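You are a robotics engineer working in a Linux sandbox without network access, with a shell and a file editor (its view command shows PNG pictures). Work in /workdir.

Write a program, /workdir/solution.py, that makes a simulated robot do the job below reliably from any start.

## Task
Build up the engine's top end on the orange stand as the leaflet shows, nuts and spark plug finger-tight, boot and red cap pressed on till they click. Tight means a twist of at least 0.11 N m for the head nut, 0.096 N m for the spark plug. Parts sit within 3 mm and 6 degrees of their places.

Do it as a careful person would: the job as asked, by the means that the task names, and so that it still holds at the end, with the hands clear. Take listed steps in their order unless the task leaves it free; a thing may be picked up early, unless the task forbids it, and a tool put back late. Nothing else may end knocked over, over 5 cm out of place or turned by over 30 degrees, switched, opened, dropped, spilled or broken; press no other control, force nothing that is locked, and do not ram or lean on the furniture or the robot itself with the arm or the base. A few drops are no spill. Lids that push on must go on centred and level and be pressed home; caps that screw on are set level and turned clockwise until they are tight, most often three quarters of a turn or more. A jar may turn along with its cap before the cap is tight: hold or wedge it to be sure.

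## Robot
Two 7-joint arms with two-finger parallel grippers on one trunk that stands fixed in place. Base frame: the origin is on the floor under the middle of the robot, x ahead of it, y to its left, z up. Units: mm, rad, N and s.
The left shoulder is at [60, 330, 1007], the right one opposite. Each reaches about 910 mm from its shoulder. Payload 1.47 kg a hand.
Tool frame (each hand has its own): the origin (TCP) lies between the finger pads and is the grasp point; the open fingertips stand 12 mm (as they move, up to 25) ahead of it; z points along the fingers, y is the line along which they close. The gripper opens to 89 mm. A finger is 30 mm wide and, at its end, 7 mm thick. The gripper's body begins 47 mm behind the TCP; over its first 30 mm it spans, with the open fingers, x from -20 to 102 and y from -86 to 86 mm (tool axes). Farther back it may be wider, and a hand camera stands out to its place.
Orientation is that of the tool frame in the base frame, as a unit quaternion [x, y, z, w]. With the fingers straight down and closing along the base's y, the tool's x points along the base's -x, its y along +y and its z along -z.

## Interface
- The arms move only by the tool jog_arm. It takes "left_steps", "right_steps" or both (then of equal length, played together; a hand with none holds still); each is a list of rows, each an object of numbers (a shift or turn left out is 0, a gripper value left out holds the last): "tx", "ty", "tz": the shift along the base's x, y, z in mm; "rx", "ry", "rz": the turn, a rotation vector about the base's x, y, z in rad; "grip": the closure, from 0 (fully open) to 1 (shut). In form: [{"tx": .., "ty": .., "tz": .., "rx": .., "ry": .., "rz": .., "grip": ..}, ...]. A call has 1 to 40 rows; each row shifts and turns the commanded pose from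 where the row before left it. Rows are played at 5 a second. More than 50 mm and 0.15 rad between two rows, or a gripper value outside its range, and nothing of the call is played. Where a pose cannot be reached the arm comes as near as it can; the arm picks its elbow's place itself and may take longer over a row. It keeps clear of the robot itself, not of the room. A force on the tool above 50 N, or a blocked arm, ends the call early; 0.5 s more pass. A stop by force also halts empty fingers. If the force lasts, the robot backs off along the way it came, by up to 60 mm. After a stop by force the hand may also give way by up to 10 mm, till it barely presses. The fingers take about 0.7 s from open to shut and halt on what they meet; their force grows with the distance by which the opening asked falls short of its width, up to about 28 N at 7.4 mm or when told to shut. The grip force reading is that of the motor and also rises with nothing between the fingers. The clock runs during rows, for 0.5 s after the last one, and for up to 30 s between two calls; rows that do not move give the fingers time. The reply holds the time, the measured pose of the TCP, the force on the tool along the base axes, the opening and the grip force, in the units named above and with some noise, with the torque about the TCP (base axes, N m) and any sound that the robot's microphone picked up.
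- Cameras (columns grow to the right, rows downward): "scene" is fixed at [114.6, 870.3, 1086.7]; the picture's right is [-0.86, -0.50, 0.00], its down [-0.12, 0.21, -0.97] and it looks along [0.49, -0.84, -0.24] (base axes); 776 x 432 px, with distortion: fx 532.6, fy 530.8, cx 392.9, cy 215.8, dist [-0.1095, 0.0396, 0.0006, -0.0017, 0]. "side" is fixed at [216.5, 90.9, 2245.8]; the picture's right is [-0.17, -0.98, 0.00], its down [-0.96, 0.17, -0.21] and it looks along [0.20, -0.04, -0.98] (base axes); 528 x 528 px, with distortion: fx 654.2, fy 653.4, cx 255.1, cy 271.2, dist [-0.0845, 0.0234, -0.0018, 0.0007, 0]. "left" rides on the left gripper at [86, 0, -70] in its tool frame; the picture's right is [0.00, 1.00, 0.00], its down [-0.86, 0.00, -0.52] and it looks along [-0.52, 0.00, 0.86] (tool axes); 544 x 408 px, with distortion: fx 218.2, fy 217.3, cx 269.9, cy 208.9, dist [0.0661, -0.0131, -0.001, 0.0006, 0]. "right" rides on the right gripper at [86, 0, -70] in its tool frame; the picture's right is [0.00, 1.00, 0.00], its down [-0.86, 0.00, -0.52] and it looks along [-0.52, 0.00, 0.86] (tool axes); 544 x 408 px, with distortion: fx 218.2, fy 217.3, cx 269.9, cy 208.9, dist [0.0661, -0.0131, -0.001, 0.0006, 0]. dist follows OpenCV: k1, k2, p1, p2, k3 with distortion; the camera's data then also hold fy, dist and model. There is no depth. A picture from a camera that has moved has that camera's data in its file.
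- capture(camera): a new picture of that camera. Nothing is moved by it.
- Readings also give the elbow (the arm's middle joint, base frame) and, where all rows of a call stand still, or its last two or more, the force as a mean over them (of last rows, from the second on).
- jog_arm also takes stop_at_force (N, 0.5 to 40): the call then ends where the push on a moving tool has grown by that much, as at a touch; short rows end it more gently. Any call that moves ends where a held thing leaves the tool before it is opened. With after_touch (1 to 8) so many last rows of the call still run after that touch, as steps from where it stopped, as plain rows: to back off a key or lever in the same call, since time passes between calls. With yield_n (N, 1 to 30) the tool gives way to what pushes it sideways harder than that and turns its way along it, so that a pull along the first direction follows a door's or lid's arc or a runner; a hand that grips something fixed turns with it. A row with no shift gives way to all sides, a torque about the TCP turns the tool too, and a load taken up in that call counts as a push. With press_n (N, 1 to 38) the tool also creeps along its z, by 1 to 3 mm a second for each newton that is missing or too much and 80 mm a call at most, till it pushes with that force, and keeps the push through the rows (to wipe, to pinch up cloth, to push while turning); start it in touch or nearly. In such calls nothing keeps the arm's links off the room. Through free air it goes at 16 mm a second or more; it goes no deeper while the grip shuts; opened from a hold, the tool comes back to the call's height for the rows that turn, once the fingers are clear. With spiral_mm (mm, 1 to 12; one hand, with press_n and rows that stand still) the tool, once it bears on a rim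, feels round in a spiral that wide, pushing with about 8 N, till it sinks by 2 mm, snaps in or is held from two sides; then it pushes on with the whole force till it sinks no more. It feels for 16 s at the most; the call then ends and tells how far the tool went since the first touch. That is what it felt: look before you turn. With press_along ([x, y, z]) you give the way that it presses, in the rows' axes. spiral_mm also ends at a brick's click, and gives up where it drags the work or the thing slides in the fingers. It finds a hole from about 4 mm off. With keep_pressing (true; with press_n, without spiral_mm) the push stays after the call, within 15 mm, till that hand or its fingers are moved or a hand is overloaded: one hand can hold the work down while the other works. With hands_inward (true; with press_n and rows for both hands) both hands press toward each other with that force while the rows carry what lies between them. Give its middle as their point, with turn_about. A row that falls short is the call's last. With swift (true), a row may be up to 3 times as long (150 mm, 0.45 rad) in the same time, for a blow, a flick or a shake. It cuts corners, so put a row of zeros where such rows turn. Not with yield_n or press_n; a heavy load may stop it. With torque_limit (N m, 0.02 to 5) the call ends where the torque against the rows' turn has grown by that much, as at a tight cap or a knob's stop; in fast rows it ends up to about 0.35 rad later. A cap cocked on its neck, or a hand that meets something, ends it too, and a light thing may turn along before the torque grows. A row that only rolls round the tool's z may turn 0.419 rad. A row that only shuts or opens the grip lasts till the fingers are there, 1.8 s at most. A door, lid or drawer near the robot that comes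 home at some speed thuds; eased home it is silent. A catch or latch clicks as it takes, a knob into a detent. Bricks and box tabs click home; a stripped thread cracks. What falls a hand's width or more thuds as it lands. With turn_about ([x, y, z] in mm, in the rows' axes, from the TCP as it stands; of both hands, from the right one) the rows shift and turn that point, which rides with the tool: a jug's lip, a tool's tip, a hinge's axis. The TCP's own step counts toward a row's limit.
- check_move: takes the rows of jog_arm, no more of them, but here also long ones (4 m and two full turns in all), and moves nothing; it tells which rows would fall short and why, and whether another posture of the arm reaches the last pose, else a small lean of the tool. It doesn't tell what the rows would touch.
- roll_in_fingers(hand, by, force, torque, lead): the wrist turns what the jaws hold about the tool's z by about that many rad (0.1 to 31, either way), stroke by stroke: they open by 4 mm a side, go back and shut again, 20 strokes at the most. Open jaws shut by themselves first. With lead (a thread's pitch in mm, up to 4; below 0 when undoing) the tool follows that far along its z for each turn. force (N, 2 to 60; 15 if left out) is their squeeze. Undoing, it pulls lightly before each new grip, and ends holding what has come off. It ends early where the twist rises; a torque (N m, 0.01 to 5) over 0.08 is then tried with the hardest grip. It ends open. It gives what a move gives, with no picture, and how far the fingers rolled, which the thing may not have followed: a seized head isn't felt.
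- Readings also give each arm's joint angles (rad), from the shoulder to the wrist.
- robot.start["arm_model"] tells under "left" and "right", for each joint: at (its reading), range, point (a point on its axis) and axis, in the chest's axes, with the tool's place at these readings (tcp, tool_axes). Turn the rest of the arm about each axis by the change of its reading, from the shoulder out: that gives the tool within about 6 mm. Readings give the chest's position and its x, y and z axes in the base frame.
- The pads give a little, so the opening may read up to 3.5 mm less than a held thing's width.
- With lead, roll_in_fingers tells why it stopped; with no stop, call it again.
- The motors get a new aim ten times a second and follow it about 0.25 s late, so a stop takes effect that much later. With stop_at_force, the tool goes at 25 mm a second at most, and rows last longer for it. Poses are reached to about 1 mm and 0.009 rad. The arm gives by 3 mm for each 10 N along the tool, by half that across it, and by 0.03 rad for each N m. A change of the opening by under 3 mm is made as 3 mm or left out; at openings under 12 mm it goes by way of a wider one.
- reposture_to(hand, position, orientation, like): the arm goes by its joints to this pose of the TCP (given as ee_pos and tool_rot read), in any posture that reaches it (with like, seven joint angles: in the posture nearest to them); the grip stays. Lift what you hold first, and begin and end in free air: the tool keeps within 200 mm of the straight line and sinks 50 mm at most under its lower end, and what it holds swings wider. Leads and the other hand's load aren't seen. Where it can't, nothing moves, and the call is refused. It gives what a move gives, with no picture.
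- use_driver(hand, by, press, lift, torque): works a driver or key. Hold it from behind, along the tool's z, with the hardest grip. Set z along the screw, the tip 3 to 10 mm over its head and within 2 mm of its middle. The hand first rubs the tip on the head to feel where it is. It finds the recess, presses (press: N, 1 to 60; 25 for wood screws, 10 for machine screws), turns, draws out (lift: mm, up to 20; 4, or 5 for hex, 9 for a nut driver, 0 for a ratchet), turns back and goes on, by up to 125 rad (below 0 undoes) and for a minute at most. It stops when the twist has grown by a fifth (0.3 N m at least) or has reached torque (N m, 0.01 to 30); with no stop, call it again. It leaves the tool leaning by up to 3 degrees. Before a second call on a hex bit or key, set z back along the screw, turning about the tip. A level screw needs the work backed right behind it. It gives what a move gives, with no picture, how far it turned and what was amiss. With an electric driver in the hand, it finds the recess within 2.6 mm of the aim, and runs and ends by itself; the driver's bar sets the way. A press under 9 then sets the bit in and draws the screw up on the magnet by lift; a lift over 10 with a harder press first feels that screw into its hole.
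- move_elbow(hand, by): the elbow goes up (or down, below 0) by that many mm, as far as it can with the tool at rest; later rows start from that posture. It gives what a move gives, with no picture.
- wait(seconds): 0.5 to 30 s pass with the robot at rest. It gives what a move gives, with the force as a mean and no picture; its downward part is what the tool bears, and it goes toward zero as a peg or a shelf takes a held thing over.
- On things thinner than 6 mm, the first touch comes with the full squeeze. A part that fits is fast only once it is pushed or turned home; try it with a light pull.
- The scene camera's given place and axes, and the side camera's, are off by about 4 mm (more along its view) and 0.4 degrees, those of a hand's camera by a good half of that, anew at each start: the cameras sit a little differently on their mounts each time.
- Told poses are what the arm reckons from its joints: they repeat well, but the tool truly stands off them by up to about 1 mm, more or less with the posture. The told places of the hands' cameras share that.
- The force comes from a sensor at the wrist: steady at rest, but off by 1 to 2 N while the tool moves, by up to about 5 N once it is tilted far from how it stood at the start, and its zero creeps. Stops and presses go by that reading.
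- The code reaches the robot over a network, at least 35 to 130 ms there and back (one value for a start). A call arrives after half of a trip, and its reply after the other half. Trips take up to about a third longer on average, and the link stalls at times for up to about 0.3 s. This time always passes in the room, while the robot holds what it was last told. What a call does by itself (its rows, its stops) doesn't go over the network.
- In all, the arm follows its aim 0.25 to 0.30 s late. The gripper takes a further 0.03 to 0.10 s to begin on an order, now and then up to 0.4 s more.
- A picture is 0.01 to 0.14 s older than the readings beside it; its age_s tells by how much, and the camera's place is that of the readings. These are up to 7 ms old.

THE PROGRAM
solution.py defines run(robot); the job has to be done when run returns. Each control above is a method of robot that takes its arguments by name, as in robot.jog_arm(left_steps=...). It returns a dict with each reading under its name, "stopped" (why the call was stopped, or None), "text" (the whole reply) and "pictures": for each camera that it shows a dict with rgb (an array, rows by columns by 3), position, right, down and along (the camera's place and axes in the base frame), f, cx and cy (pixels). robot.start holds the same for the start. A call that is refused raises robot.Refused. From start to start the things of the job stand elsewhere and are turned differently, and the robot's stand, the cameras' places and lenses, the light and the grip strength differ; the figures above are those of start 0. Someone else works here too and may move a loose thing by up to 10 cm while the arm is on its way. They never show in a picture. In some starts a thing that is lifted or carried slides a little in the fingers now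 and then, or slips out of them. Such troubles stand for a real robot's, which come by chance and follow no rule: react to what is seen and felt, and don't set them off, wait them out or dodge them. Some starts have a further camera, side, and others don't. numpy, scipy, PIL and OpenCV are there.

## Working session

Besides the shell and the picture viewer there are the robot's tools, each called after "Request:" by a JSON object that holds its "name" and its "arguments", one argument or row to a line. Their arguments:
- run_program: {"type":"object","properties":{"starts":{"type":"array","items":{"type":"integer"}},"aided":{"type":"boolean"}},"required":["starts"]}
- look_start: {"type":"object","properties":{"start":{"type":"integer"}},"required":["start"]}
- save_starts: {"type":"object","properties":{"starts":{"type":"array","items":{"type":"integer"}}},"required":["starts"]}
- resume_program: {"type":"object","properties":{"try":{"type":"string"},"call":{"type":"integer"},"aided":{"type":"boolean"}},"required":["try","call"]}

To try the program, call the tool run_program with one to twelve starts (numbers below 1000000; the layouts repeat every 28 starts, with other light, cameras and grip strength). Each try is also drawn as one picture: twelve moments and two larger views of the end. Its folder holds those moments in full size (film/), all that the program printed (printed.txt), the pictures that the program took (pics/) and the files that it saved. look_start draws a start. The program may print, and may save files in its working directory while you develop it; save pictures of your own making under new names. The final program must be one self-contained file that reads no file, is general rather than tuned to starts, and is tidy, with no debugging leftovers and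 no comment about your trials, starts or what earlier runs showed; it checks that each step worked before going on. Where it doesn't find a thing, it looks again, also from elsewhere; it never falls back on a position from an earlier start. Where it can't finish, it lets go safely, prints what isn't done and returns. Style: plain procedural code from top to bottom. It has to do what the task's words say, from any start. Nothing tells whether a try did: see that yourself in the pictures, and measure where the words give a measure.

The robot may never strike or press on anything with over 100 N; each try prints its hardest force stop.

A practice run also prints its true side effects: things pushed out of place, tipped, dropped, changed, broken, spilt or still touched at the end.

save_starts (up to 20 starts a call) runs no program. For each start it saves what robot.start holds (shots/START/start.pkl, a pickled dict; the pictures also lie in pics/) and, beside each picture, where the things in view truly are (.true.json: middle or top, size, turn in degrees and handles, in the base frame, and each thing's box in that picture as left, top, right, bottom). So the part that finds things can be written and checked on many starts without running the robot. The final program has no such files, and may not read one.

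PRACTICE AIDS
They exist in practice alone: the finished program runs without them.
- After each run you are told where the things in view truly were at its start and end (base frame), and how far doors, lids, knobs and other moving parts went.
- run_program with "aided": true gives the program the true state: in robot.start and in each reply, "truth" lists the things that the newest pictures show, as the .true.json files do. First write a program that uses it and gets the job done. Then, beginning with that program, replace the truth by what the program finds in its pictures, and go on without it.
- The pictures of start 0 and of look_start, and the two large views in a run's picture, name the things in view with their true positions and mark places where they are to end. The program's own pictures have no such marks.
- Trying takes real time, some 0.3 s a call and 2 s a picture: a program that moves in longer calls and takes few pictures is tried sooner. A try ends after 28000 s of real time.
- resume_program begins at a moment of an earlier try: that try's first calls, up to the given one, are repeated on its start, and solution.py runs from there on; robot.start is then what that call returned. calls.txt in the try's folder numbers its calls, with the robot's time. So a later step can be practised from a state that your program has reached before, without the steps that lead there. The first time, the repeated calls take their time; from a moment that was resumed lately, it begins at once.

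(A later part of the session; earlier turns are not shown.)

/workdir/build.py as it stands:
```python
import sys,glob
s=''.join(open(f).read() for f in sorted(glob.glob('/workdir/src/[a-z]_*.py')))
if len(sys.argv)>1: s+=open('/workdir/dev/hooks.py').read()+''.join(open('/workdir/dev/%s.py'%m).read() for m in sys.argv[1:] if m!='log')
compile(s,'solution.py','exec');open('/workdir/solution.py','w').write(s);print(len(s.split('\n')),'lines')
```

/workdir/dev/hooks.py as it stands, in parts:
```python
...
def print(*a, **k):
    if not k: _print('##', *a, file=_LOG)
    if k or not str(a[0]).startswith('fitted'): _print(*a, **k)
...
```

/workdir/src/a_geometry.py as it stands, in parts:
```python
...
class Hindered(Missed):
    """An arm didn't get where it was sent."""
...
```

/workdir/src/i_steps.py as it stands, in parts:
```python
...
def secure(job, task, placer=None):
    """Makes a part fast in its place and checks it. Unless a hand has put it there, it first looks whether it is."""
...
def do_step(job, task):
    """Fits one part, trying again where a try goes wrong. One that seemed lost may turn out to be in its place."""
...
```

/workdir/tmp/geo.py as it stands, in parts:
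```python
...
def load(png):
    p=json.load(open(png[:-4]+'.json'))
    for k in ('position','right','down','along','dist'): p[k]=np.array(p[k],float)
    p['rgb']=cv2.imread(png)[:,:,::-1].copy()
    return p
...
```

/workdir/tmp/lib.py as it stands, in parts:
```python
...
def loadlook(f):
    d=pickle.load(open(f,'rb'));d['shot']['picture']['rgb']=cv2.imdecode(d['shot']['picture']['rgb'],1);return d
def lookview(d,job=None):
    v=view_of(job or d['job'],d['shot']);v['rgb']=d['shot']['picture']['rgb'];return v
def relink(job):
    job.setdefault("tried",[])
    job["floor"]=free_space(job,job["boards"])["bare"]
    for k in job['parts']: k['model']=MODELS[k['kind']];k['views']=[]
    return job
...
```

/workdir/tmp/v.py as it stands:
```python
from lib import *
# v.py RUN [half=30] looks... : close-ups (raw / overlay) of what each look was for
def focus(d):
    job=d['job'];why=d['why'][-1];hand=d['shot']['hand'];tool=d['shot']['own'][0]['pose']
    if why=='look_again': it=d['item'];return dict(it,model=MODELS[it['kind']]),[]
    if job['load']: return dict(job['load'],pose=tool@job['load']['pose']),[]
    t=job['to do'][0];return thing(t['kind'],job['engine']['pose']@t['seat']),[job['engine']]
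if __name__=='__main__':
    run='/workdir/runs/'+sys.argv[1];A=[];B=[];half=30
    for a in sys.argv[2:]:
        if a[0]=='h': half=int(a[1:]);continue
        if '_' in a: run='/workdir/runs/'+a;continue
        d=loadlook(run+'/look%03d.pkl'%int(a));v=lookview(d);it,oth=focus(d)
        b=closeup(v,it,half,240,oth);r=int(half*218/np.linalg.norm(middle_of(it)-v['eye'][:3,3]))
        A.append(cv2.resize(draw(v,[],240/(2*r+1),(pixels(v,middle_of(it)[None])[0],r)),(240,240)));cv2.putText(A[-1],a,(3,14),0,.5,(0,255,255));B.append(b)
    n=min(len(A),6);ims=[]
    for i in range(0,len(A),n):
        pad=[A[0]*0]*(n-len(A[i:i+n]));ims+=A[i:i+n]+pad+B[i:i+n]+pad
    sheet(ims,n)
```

```bash
cd /workdir/tmp; grep -h "board error\|SURVEY" ../runs/050_*/log.txt | paste - - | cut -c1-150; W=170 ./lg 050_start178 "STEP 13" "STEP 14" | uniq | head -50; W=170 ./lg 050_start173 "STEP 7" "STEP 8" | uniq | head -40;  W=170 ./lg 050_start182 "STEP 9" "STEP 13" | uniq -c | head -60
```

```text
  board error 0.4 739.4179719418838	 SURVEY [562.9 111.7 739.8] az-179.4 tilt0.0 64.7
  board error 1.0 738.7630461922163	 SURVEY [684.9  92.3 739.7] az94.1 tilt0.0 58.5
  board error -0.4 739.8941917560271	 SURVEY [611.3 112.8 739.5] az-88.2 tilt0.0 61.9
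  board error -0.1 739.7102805541193	 SURVEY [677.8 127.5 739.6] az-87.8 tilt0.0 62.4
  board error 0.1 740.1719906548934	 SURVEY [596.6 173.7 740.3] az-90.2 tilt0.0 72.5
  board error -1.4 740.6819027861671	 SURVEY [636.  125.5 739.2] az87.4 tilt0.0 63.3
  board error -1.3 739.095390467125	 SURVEY [657.7 131.5 737.7] az97.8 tilt0.0 61.5
  board error 0.0 740.6194803502714	 SURVEY [731.9  74.4 740.6] az-96.5 tilt0.0 67.8
  board error 0.9 738.9353976141253	 SURVEY [656.8  33.5 739.8] az-88.7 tilt0.0 62.3
  board error -0.2 740.1765504988346	 SURVEY [607.8  34.9 740. ] az-86.6 tilt0.0 63.3
  board error -0.3 739.7428396469478	 SURVEY [639.2 122.1 739.4] az-103.2 tilt0.0 64.6
  board error 0.5 740.047972885813	 SURVEY [575.5  24.2 740.5] az-86.0 tilt0.0 64.2
 STEP 13 nut t 501.0 real 998
#79 again nut 0.97 [565.4 -79.5 753.3] az-144.7 tilt90.0 d [3.5 1.1 -0.8]
## the nut isn't where it was seen; trying again
 plan nut None
 MAKE_ROOM
 SET_ASIDE
 LAY_DOWN
 .540 r j6 [618.2 -73.4 773.4] ln0 tw65 F [-0.3, 0.2, -0.1] Mz 0.01 op 14.7 @6: FORCE
#83 again nut 0.85 [618.9 -73. 753.2] az-90.0 tilt90.0 d [0.9 2. 0.]
#84 again nut 0.84 [619. -72.7 753.2] az-90.4 tilt90.0 d [0. 0.3 0.]
 .557 l j7 [618.9 -77.8 776.9] ln0 tw-54 F [-0.9, -0.6, 0.9] Mz 0.02 op 28.8 @7: FORCE
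## the fingers met something beside the nut; trying again
 plan nut None
#85 again nut 0.86 [618.9 -73. 753.2] az-90.5 tilt90.0 d [-0.1 -0.3 -0.]
#86 again nut 0.84 [619.2 -72.7 753.2] az-90.4 tilt90.0 d [0.4 0.3 0.]
 .566 l j6 [619.2 -78.1 776.8] ln0 tw-54 F [-0.6, -0.6, 0.9] Mz 0.01 op 28.8 @6: FORCE
## the fingers met something beside the nut; trying again
 plan nut None
#87 again nut 0.82 [618.9 -72.9 753.2] az-90.3 tilt90.0 d [-0.3 -0.2 -0.]
#88 again nut 0.86 [619.3 -72.8 753.2] az-89.8 tilt90.0 d [0.4 0.1 0.]
 .576 l j6 [619.6 -76.9 778.] ln0 tw-54 F [-0.4, -0.3, 0.2] Mz 0.02 op 28.8 @6: FORCE
## the fingers met something beside the nut; trying again
 plan nut None
 MAKE_ROOM
 SET_ASIDE
 LAY_DOWN
 .600 r j6 [633.3 -263.5 777.5] ln22 tw-7 F [-0.2, -0.1, 0.1] Mz -0.02 op 27.3 @6: FORCE
#91 again nut 0.93 [631.2 -264.1 753.2] az89.8 tilt90.0 d [0.2 -0.1 0.]
#92 again nut 0.89 [631. -264. 753.2] az89.3 tilt90.0 d [-0.2 0.1 0.]
#93 load 0.69/0.68/0.55 d [0.1 0.1 0.1] a0.2 [686. 166.2 926.9]
 engine 0.53 0.04 [657.9 130.6 737.7] az98.6 tilt0.0 raw [657.8 130.6 737.7] az98.6 tilt0.0
 lower to 921.5 drop 0.0
 .622 r j4 [668.9 154.2 920.7] ln82 tw0 F [2.4, 3.4, 0.3] Mz -0.25 op 15.1 @4: FORCE
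 lowered True
 SCREW_DOWN
 stroke [5.2 0.]
 stroke [5.1 0.]
 .696 l j13 [686.1 166.4 931.] ln0 tw138 F [0.7, 0.8, 0.5] Mz -0.06 op 12.8 @3: the torque grew by the amount asked
 stroke [0.7 19.]
## fitted: nut
 STEP 14 nut t 700.9 real 1528
 STEP 7 head gasket t 263.2 real 503
#43 again head gasket 0.59 [783.5 -335.8 749.8] az160.4 tilt11.4 d [-0.4 1.6 0.5]
#44 again head gasket 0.61 [783.4 -336.2 750.8] az160.6 tilt10.5 d [-0.1 -0.4 1.]
#45 load 0.19/0.19/0.20 d [0. 0. 0.] a0.0 [663.6 101.5 915.8]
 lower to 901.5 drop 3.5
 .294 r j10 [662.9 68.9 933.5] ln7 tw-29 F [-0.2, 0.1, -0.3] Mz 0.0 op 18.0 @4: FORCE
 .296 r j9 [662.2 68. 933.3] ln7 tw-29 F [-0.9, -0.1, 0.5] Mz 0.02 op 18.0 @3: FORCE
 .297 r j9 [662.5 68.1 933.3] ln7 tw-29 F [-0.7, 0.2, 0.2] Mz 0.01 op 18.0 @2: FORCE
 .303 r j3 [660.2 69.7 927.2] ln6 tw-28 F [0.2, 0.4, 0.8] Mz -0.01 op 18.0 went [-2.4, 1.5, -6.2] | @3: SANK
 .304 r j8 [660.7 69.7 927.] ln6 tw-28 F [0.2, -0.4, 0.3] Mz 0.0 op 18.0 @3: FORCE
 .321 r j3 [660.5 72.8 927.] ln6 tw-29 F [0.0, -0.3, 4.3] Mz 0.04 op 18.0 went [-0.2, 2.8, 0.0]
 lowered False
#46 load 0.12/0.13/0.17 d [0. 0. 0.] a0.0 [663.1 101.1 915.5]
 lower to 901.5 drop 3.5
 .328 r j10 [662.6 68.1 926.4] ln8 tw-29 F [-0.5, -0.2, 0.3] Mz 0.04 op 18.0 @5: FORCE
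 .329 r j7 [662.7 68.1 926.3] ln8 tw-29 F [0.1, 0.0, 0.4] Mz 0.02 op 18.0 @3: FORCE
 .330 r j7 [662.7 68.1 926.3] ln8 tw-29 F [0.1, -0.4, 0.5] Mz 0.03 op 18.0 @3: FORCE
 .348 r j3 [664.3 69. 925.7] ln8 tw-28 F [-0.6, 0.5, 4.6] Mz 0.01 op 18.0 went [1.4, 0.9, -0.7]
 lowered False
#47 load 0.12/0.13/0.12 d [0. 0. 0.] a0.0 [664.1 100.2 915.8]
 lower to 901.5 drop 3.5
 .354 r j10 [662.8 68.1 926.1] ln8 tw-28 F [0.2, -0.6, 0.5] Mz 0.03 op 18.0 @5: FORCE
 .355 r j7 [662.8 68.3 926.1] ln7 tw-29 F [0.4, 0.1, 0.6] Mz 0.01 op 18.0 @3: FORCE
 .356 r j7 [663.2 68.4 926.] ln7 tw-28 F [0.1, -0.5, 0.3] Mz 0.01 op 18.0 @3: FORCE
 .373 r j3 [664.8 68.1 925.1] ln7 tw-27 F [-0.3, 0.6, 3.7] Mz 0.0 op 18.0 went [2.1, -0.1, -0.8]
 lowered False
## the head gasket doesn't go into its place; trying again
 LAY_DOWN
 .382 r j6 [753.2 -327.4 777.3] ln5 tw-110 F [-0.7, -0.5, 0.0] Mz 0.01 op 18.0 @6: FORCE
#48 again head gasket 0.64 [787.9 -325.6 751.3] az161.8 tilt12.5 d [4.4 10.4 0.6]
#49 again head gasket 0.62 [787.8 -325.6 751.3] az161.9 tilt12.4 d [-0.1 0. -0.]
 .395 r j7 [769.9 -321.6 763.2] ln13 tw-20 F [-1.0, 0.0, 0.7] Mz -0.01 op 88.7 @7: FORCE
#50 load 0.61/0.61/0.52 d [-0.1 -0.1 0.5] a0.6 [664.1 101.1 917.]
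 lower to 889.4 drop 4.2
 .409 r j10 [644.8 100.3 897.2] ln7 tw-32 F [-0.9, -0.3, 0.1] Mz 0.01 op 86.0 @10: FORCE
 .410 r j3 [644.9 100.3 897.] ln7 tw-32 F [-0.8, -0.2, 0.4] Mz 0.01 op 86.0 @3: FORCE
 .411 r j3 [645. 100.3 895.9] ln7 tw-32 F [-0.8, -0.3, -0.5] Mz 0.02 op 86.0 @3: FORCE
 .418 r j3 [644.4 96.5 891.6] ln8 tw-31 F [1.4, 1.3, 0.3] Mz 0.04 op 86.8 went [-0.6, -3.2, -1.2] | @3: the held thing left the tool
 lowered True
#51 seen head gasket ['0.76/0.86', '0.49/0.91'] [-0.2 0.9 -1.1] az0.8 tilt2.1
      1  STEP 9 washer t 370.7 real 799
      1  plan washer None
      1 #49 again washer 0.97 [604.4 -91.9 757.4] az1.0 tilt0.0 d [-0. -1.4 0.4]
      1 #50 again washer 0.95 [604.3 -91.8 757.4] az4.2 tilt0.0 d [-0. 0. 0.]
      1 #51 load 0.71/0.72/0.69 d [-0.1 0. -0.1] a0.1 [677.6 146.6 917.]
      1  lower to 927.9 slip
      1  .396 l j9 [680.7 156.4 926.6] ln0 tw-88 F [0.7, -0.3, 1.3] Mz 0.02 op 16.3 
      1  lowered True
      1 #52 seen washer ['0.14/1.00', '0.20/1.00'] [-0.5 0.4 -0.5] az0.0 tilt0.5
      1 ## fitted: washer
      3  plan washer None
      1  STEP 10 washer t 398.2 real 854
      1  plan washer None
      1 #53 again washer 0.90 [605.3 -30.6 757.4] az-0.2 tilt0.0 d [1. 0.2 0.2]
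      1 #54 again washer 0.87 [605.7 -30.6 757.4] az1.2 tilt0.0 d [0.4 -0. -0.]
      1 #55 load 0.70/0.74/0.71 d [-0.2 -0.1 -0.2] a0.2 [614.7 162. 915.1]
      1  lower to 927.9 slip
      1  .421 l j9 [614.7 173.4 926.4] ln0 tw-72 F [0.4, 0.3, 1.2] Mz 0.02 op 16.8 
      1  lowered True
      1 #56 seen washer ['0.29/1.00', '0.30/1.00'] [-0.3 -0.2 0.1] az-0.0 tilt0.5
      1 ## fitted: washer
      2  plan washer None
      1  STEP 11 washer t 423.3 real 904
      1  plan washer None
      1 #57 again washer 0.93 [604.6 -151. 757.4] az0.4 tilt0.0 d [-0.1 0.1 0.4]
      1 #58 again washer 0.94 [604.7 -150.8 757.4] az5.8 tilt0.0 d [0.1 0.1 -0.]
      1 #59 load 0.73/0.73/0.73 d [-0.4 0. -0.3] a0.2 [663.7 85.7 916.6]
      1  lower to 929.6 slip
      1  .448 l j8 [662.1 78.6 928.9] ln7 tw-81 F [2.2, 0.0, 1.1] Mz 0.0 op 16.8 
      1  lowered True
      1 #60 seen washer ['0.30/1.00', '0.30/1.00'] [-0.5 -0.2 1.9] az-0.1 tilt1.0
      1 ## fitted: washer
      1  plan washer None
      1  STEP 12 washer t 450.9 real 959
      1  plan washer None
      1  MAKE_ROOM
      1  SET_ASIDE
      3  plan washer None
      1 ## the washer isn't where it was seen; trying again
      1  search {'washer': 1}
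      1 #72 again washer 0.95 [605. -210.8 757.4] az-4.9 tilt0.0 d [0.7 -0.5 1.]
      1 #73 again washer 0.91 [605.1 -211.1 757.4] az0.4 tilt0.0 d [0.1 -0.3 0.]
      1 #74 load 0.58/0.65/0.41 d [-0.4 -0.1 -0.3] a0.2 [600.6 99.1 916.2]
      1  lower to 927.9 slip
      1  .518 r j8 [598.5 92.7 926.8] ln1 tw38 F [0.0, 1.0, 1.0] Mz 0.01 op 16.8 
      1  lowered True
      1 #75 seen washer ['0.35/0.94', '0.32/0.87'] [0.6 0.6 0.3] az0.0 tilt0.8
      1 ## fitted: washer
      1  STEP 13 nut t 520.8 real 1072
```

```bash
cd /workdir/tmp; export OMP_NUM_THREADS=1; python v.py 050_start174 h45 76 77 78 80 82 83 050_start178 83 84 86 88 050_start173 h70 41 42
```

```text
(no output)
```

View /workdir/tmp/a.png

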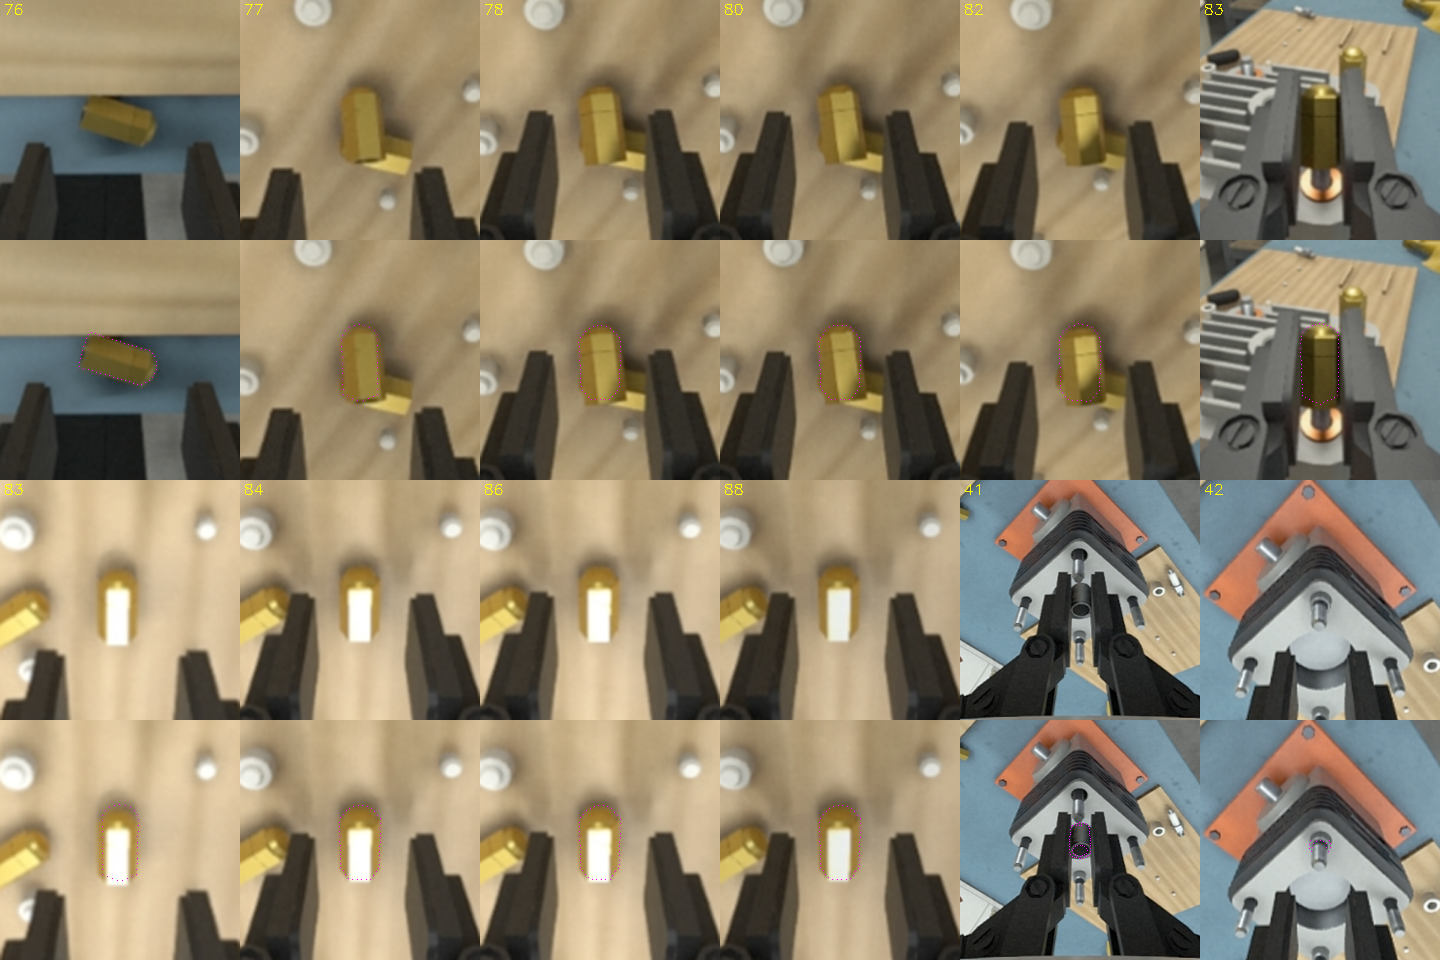

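```bash
cd /workdir/runs; for s in 178 177 173 180 176; do grep -B5 "board error" 050_start$s/log.txt | cut -c1-170; done; grep -n "GIVE" ../src/*.py; grep -h "SURVEY" 046_*/log.txt 038_*/log.txt | awk '{print}' | sed -E 's/.*\[(.*)\].*/\1/' | awk '{printf "%s ",$3}'; grep -n "def fingertip" -A5 ../src/*.py
```

```text
  look 11 ['sweep']
   .58 r j11 [ 617.7 -264.5  791.5] ln0 tw-0 F [0.3, 0.1, 0.3] Mz -0.01 op 19.5 J [ 0.2  0.8 -0.1] 
   .60 r j9 [ 617.7 -264.4  772.1] ln0 tw-0 F [0.0, -0.2, 0.0] Mz 0.0 op 19.5 J [ 0.2  0.7 -0.1] stopped in row 7 (right hand): FORCE
   .60 r j5 [ 617.6 -264.4  772.2] ln0 tw-0 F [0.2, -0.1, 0.0] Mz -0.01 op 19.5 J [ 0.2  0.7 -0.1] stopped in row 2 (right hand): FORCE
   .62 r j2 [ 618.1 -264.6  805.8] ln0 tw0 F [-0.7, -0.5, -0.3] Mz 0.0 op 19.5 J [ 0.2  0.8 -0.1] 
  board error -1.3 739.095390467125
  look 11 ['sweep']
   .59 r j10 [ 443.6 -262.2  792.9] ln0 tw-0 F [-0.1, 0.0, -0.2] Mz 0.0 op 19.6 J [ 0.1  0.5 -0. ] 
   .61 r j9 [ 443.2 -261.8  773.7] ln0 tw-0 F [0.1, 0.1, -0.2] Mz 0.0 op 19.6 J [ 0.1  0.5 -0.1] stopped in row 7 (right hand): FORCE
   .62 r j5 [ 443.1 -262.   773.7] ln0 tw0 F [-0.1, 0.1, -0.3] Mz 0.0 op 19.6 J [ 0.1  0.5 -0.1] stopped in row 2 (right hand): FORCE
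   .63 r j2 [ 442.9 -261.8  807.3] ln0 tw-0 F [-0.1, 0.2, -0.6] Mz 0.0 op 19.6 J [ 0.   0.6 -0. ] 
  board error -1.4 740.6819027861671
  look 11 ['sweep']
   .55 r j10 [ 669.3 -172.8  791.6] ln0 tw0 F [-0.3, 0.2, 0.2] Mz 0.0 op 19.6 J [ 0.   0.9 -0. ] 
   .56 r j9 [ 668.9 -173.1  774.2] ln0 tw0 F [-0.3, 0.2, 0.4] Mz 0.01 op 19.6 J [ 0.   0.9 -0. ] stopped in row 6 (right hand): FORCE
   .58 r j5 [ 668.9 -173.1  774.2] ln0 tw0 F [0.2, 0.2, -0.3] Mz 0.01 op 19.6 J [ 0.   0.9 -0. ] stopped in row 2 (right hand): FORCE
   .58 r j2 [ 667.5 -171.8  805.8] ln0 tw0 F [-0.1, 0.0, 0.0] Mz 0.0 op 19.6 J [ 0.   0.9 -0. ] 
  board error 1.0 738.7630461922163
  look 11 ['sweep']
   .59 r j11 [ 589.1 -351.2  791.1] ln0 tw0 F [0.3, 0.2, 0.5] Mz 0.0 op 19.6 J [ 0.1  0.7 -0.1] 
   .60 r j9 [ 588.1 -350.4  774.3] ln0 tw0 F [-0.7, 0.3, 0.6] Mz 0.01 op 19.6 J [ 0.2  0.7 -0.1] stopped in row 6 (right hand): FORCE
   .61 r j5 [ 588.  -350.4  774.3] ln0 tw0 F [-0.5, 0.0, 0.5] Mz 0.01 op 19.6 J [ 0.2  0.7 -0.1] stopped in row 2 (right hand): FORCE
   .62 r j2 [ 588.4 -349.9  805.6] ln0 tw-0 F [-0.1, 0.2, -0.1] Mz 0.0 op 19.6 J [ 0.1  0.7 -0.1] 
  board error 0.9 738.9353976141253
   .64 r j14 [ 389.5 -400.5 1026.9] ln0 tw12 F [-0.2, 0.2, -0.1] Mz 0.0 op 88.9 J [-0.2  1.3  0. ] 
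   .68 l j19 [ 424.8 -197.6  791.5] ln0 tw0 F [-0.2, 0.3, -0.2] Mz 0.0 op 20.3 J [-0.5  1.   0.3] 
   .70 l j9 [ 425.  -197.7  774.7] ln0 tw0 F [-0.1, 1.0, 0.5] Mz 0.01 op 20.3 J [-0.5  1.   0.3] stopped in row 7 (left hand): FORCE
   .71 l j5 [ 424.8 -197.8  774.7] ln0 tw-0 F [0.1, 0.7, 0.6] Mz 0.01 op 20.3 J [-0.5  1.   0.3] stopped in row 2 (left hand): FORCE
   .72 l j2 [ 425.2 -198.4  806.5] ln0 tw0 F [-0.1, 0.5, -0.6] Mz -0.01 op 20.3 J [-0.4  1.   0.2] 
  board error 0.1 740.1719906548934
../src/a_geometry.py:24:GIVE = 0.5  # how far the hand draws back after a touch
../src/h_look.py:152:    error = height_of(job, hand) - fingertip(opening_of(job, hand)) - GIVE - job["bench"] - BOARD
739.8 739.6 738.8 739.4 739.5 739.8 739.9 739.7 740. 739.1 739.7 739.1 739.3 739.9 740. 739.1 739.5 739.4 739.6 739.7 739.8 739.8 740. 739.8 ../src/c_models.py:131:def fingertip(opening):
../src/c_models.py-132-    """How far ahead of the TCP the fingertips stand."""
../src/c_models.py-133-    return 12 + 55 * (np.sqrt(1 - ((opening / 2 - 8.98) / 55) ** 2) - 0.7644)
../src/c_models.py-134-
../src/c_models.py-135-
../src/c_models.py-136-def finger_solids(opening, closed=None):
```

```bash
cd /workdir/tmp; cat > m4.py <<'EOF'
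import lib
from lib import *
class R:
    class Refused(Exception): pass
    start={}
def fresh(run,pk):
    d=pickle.load(open('/workdir/runs/%s/%s.pkl'%(run,pk),'rb'));job=d.get('job',d);job=relink(job);job['robot']=R();return job
# 175: the gasket is found at its seat
d=loadlook('/workdir/runs/050_start175/look037.pkl');job=fresh('050_start175','look037');task=job['to do'][0]
views=iter([lookview(loadlook('/workdir/runs/050_start175/look%03d.pkl'%k),job) for k in (35,36,37,35,36,37)])
for it in job['parts']:
    if it['kind']=='base gasket': it['views']=[1];print(it['pose'][:3,3],(job['engine']['pose']@task['seat'])[:3,3])
lib.look=lambda job,hand: next(views);lib.travel=lambda *a,**k: print('travel',a[1]);lib.untangle=lambda *a: print('untangle');lib.search=lambda *a: print('search')
do_step(job,task);print('ok',[p['kind'] for p in job['parts']])
# 172: the plug is hindered once, then fine
job=fresh('050_start172','look117');task=job['to do'][0];n=[0]
def sd(job,task):
    n[0]+=1;print('screw',n)
    if n[0]==1: raise Hindered('short')
lib.screw_down=sd;secure(job,task,'left');print('ok')
job=fresh('050_start172','look117');v=lookview(loadlook('/workdir/runs/050_start172/look117.pkl'),job);lib.look=lambda job,hand: v
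do_step(job,task);print('ok plug found in seat')
job=fresh('050_start180','step16');task=job['to do'][0];job['parts']=[p for p in job['parts'] if p['kind']!='nut']
lib.seen_at=lambda *a: None;lib.sight_engine=lambda *a: True
try: do_step(job,task)
except Failed as e: print('failed',e)
EOF
OMP_NUM_THREADS=1 python m4.py
```

```text
[678.12 127.81 816.37] [677.15 126.82 815.65]
travel left
ok ['barrel', 'head', 'head gasket', 'boot', 'nut', 'nut', 'nut', 'nut', 'plug', 'washer', 'washer', 'washer', 'washer', 'dowel', 'dowel']
screw [1]
short; trying again
untangle
screw [2]
ok
search
travel left
screw [3]
ok plug found in seat
search
travel left
travel left
travel left
the nut isn't seen in its place; trying again
search
failed no nut can be found
```

```bash
cd /workdir; python build.py; awk 'length>120' solution.py | wc -l; grep -c "_pk\|pickle\|open(" solution.py; python - <<'EOF'
import ast,builtins,symtable
src=open('/workdir/solution.py').read();g={};exec(compile(src,'s','exec'),g)
def walk(t):
    for s in t.get_symbols():
        if s.is_global() and s.is_referenced() and s.get_name() not in g and not hasattr(builtins,s.get_name()): print('undefined',s.get_name(),t.get_name())
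        if t.get_type()=='function' and s.is_local() and s.get_name() in g and not s.get_name().startswith('_'): print('shadow',s.get_name(),t.get_name())
    for c in t.get_children(): walk(c)
walk(symtable.symtable(src,'s','exec'));print('checked')
EOF
rm -rf tmp/src_051; cp -r src tmp/src_051; cp solution.py tmp/solution_051.py
```

```text
2399 lines
0
0
undefined y top
undefined x top
undefined radius top
undefined height top
undefined stud top
checked
```

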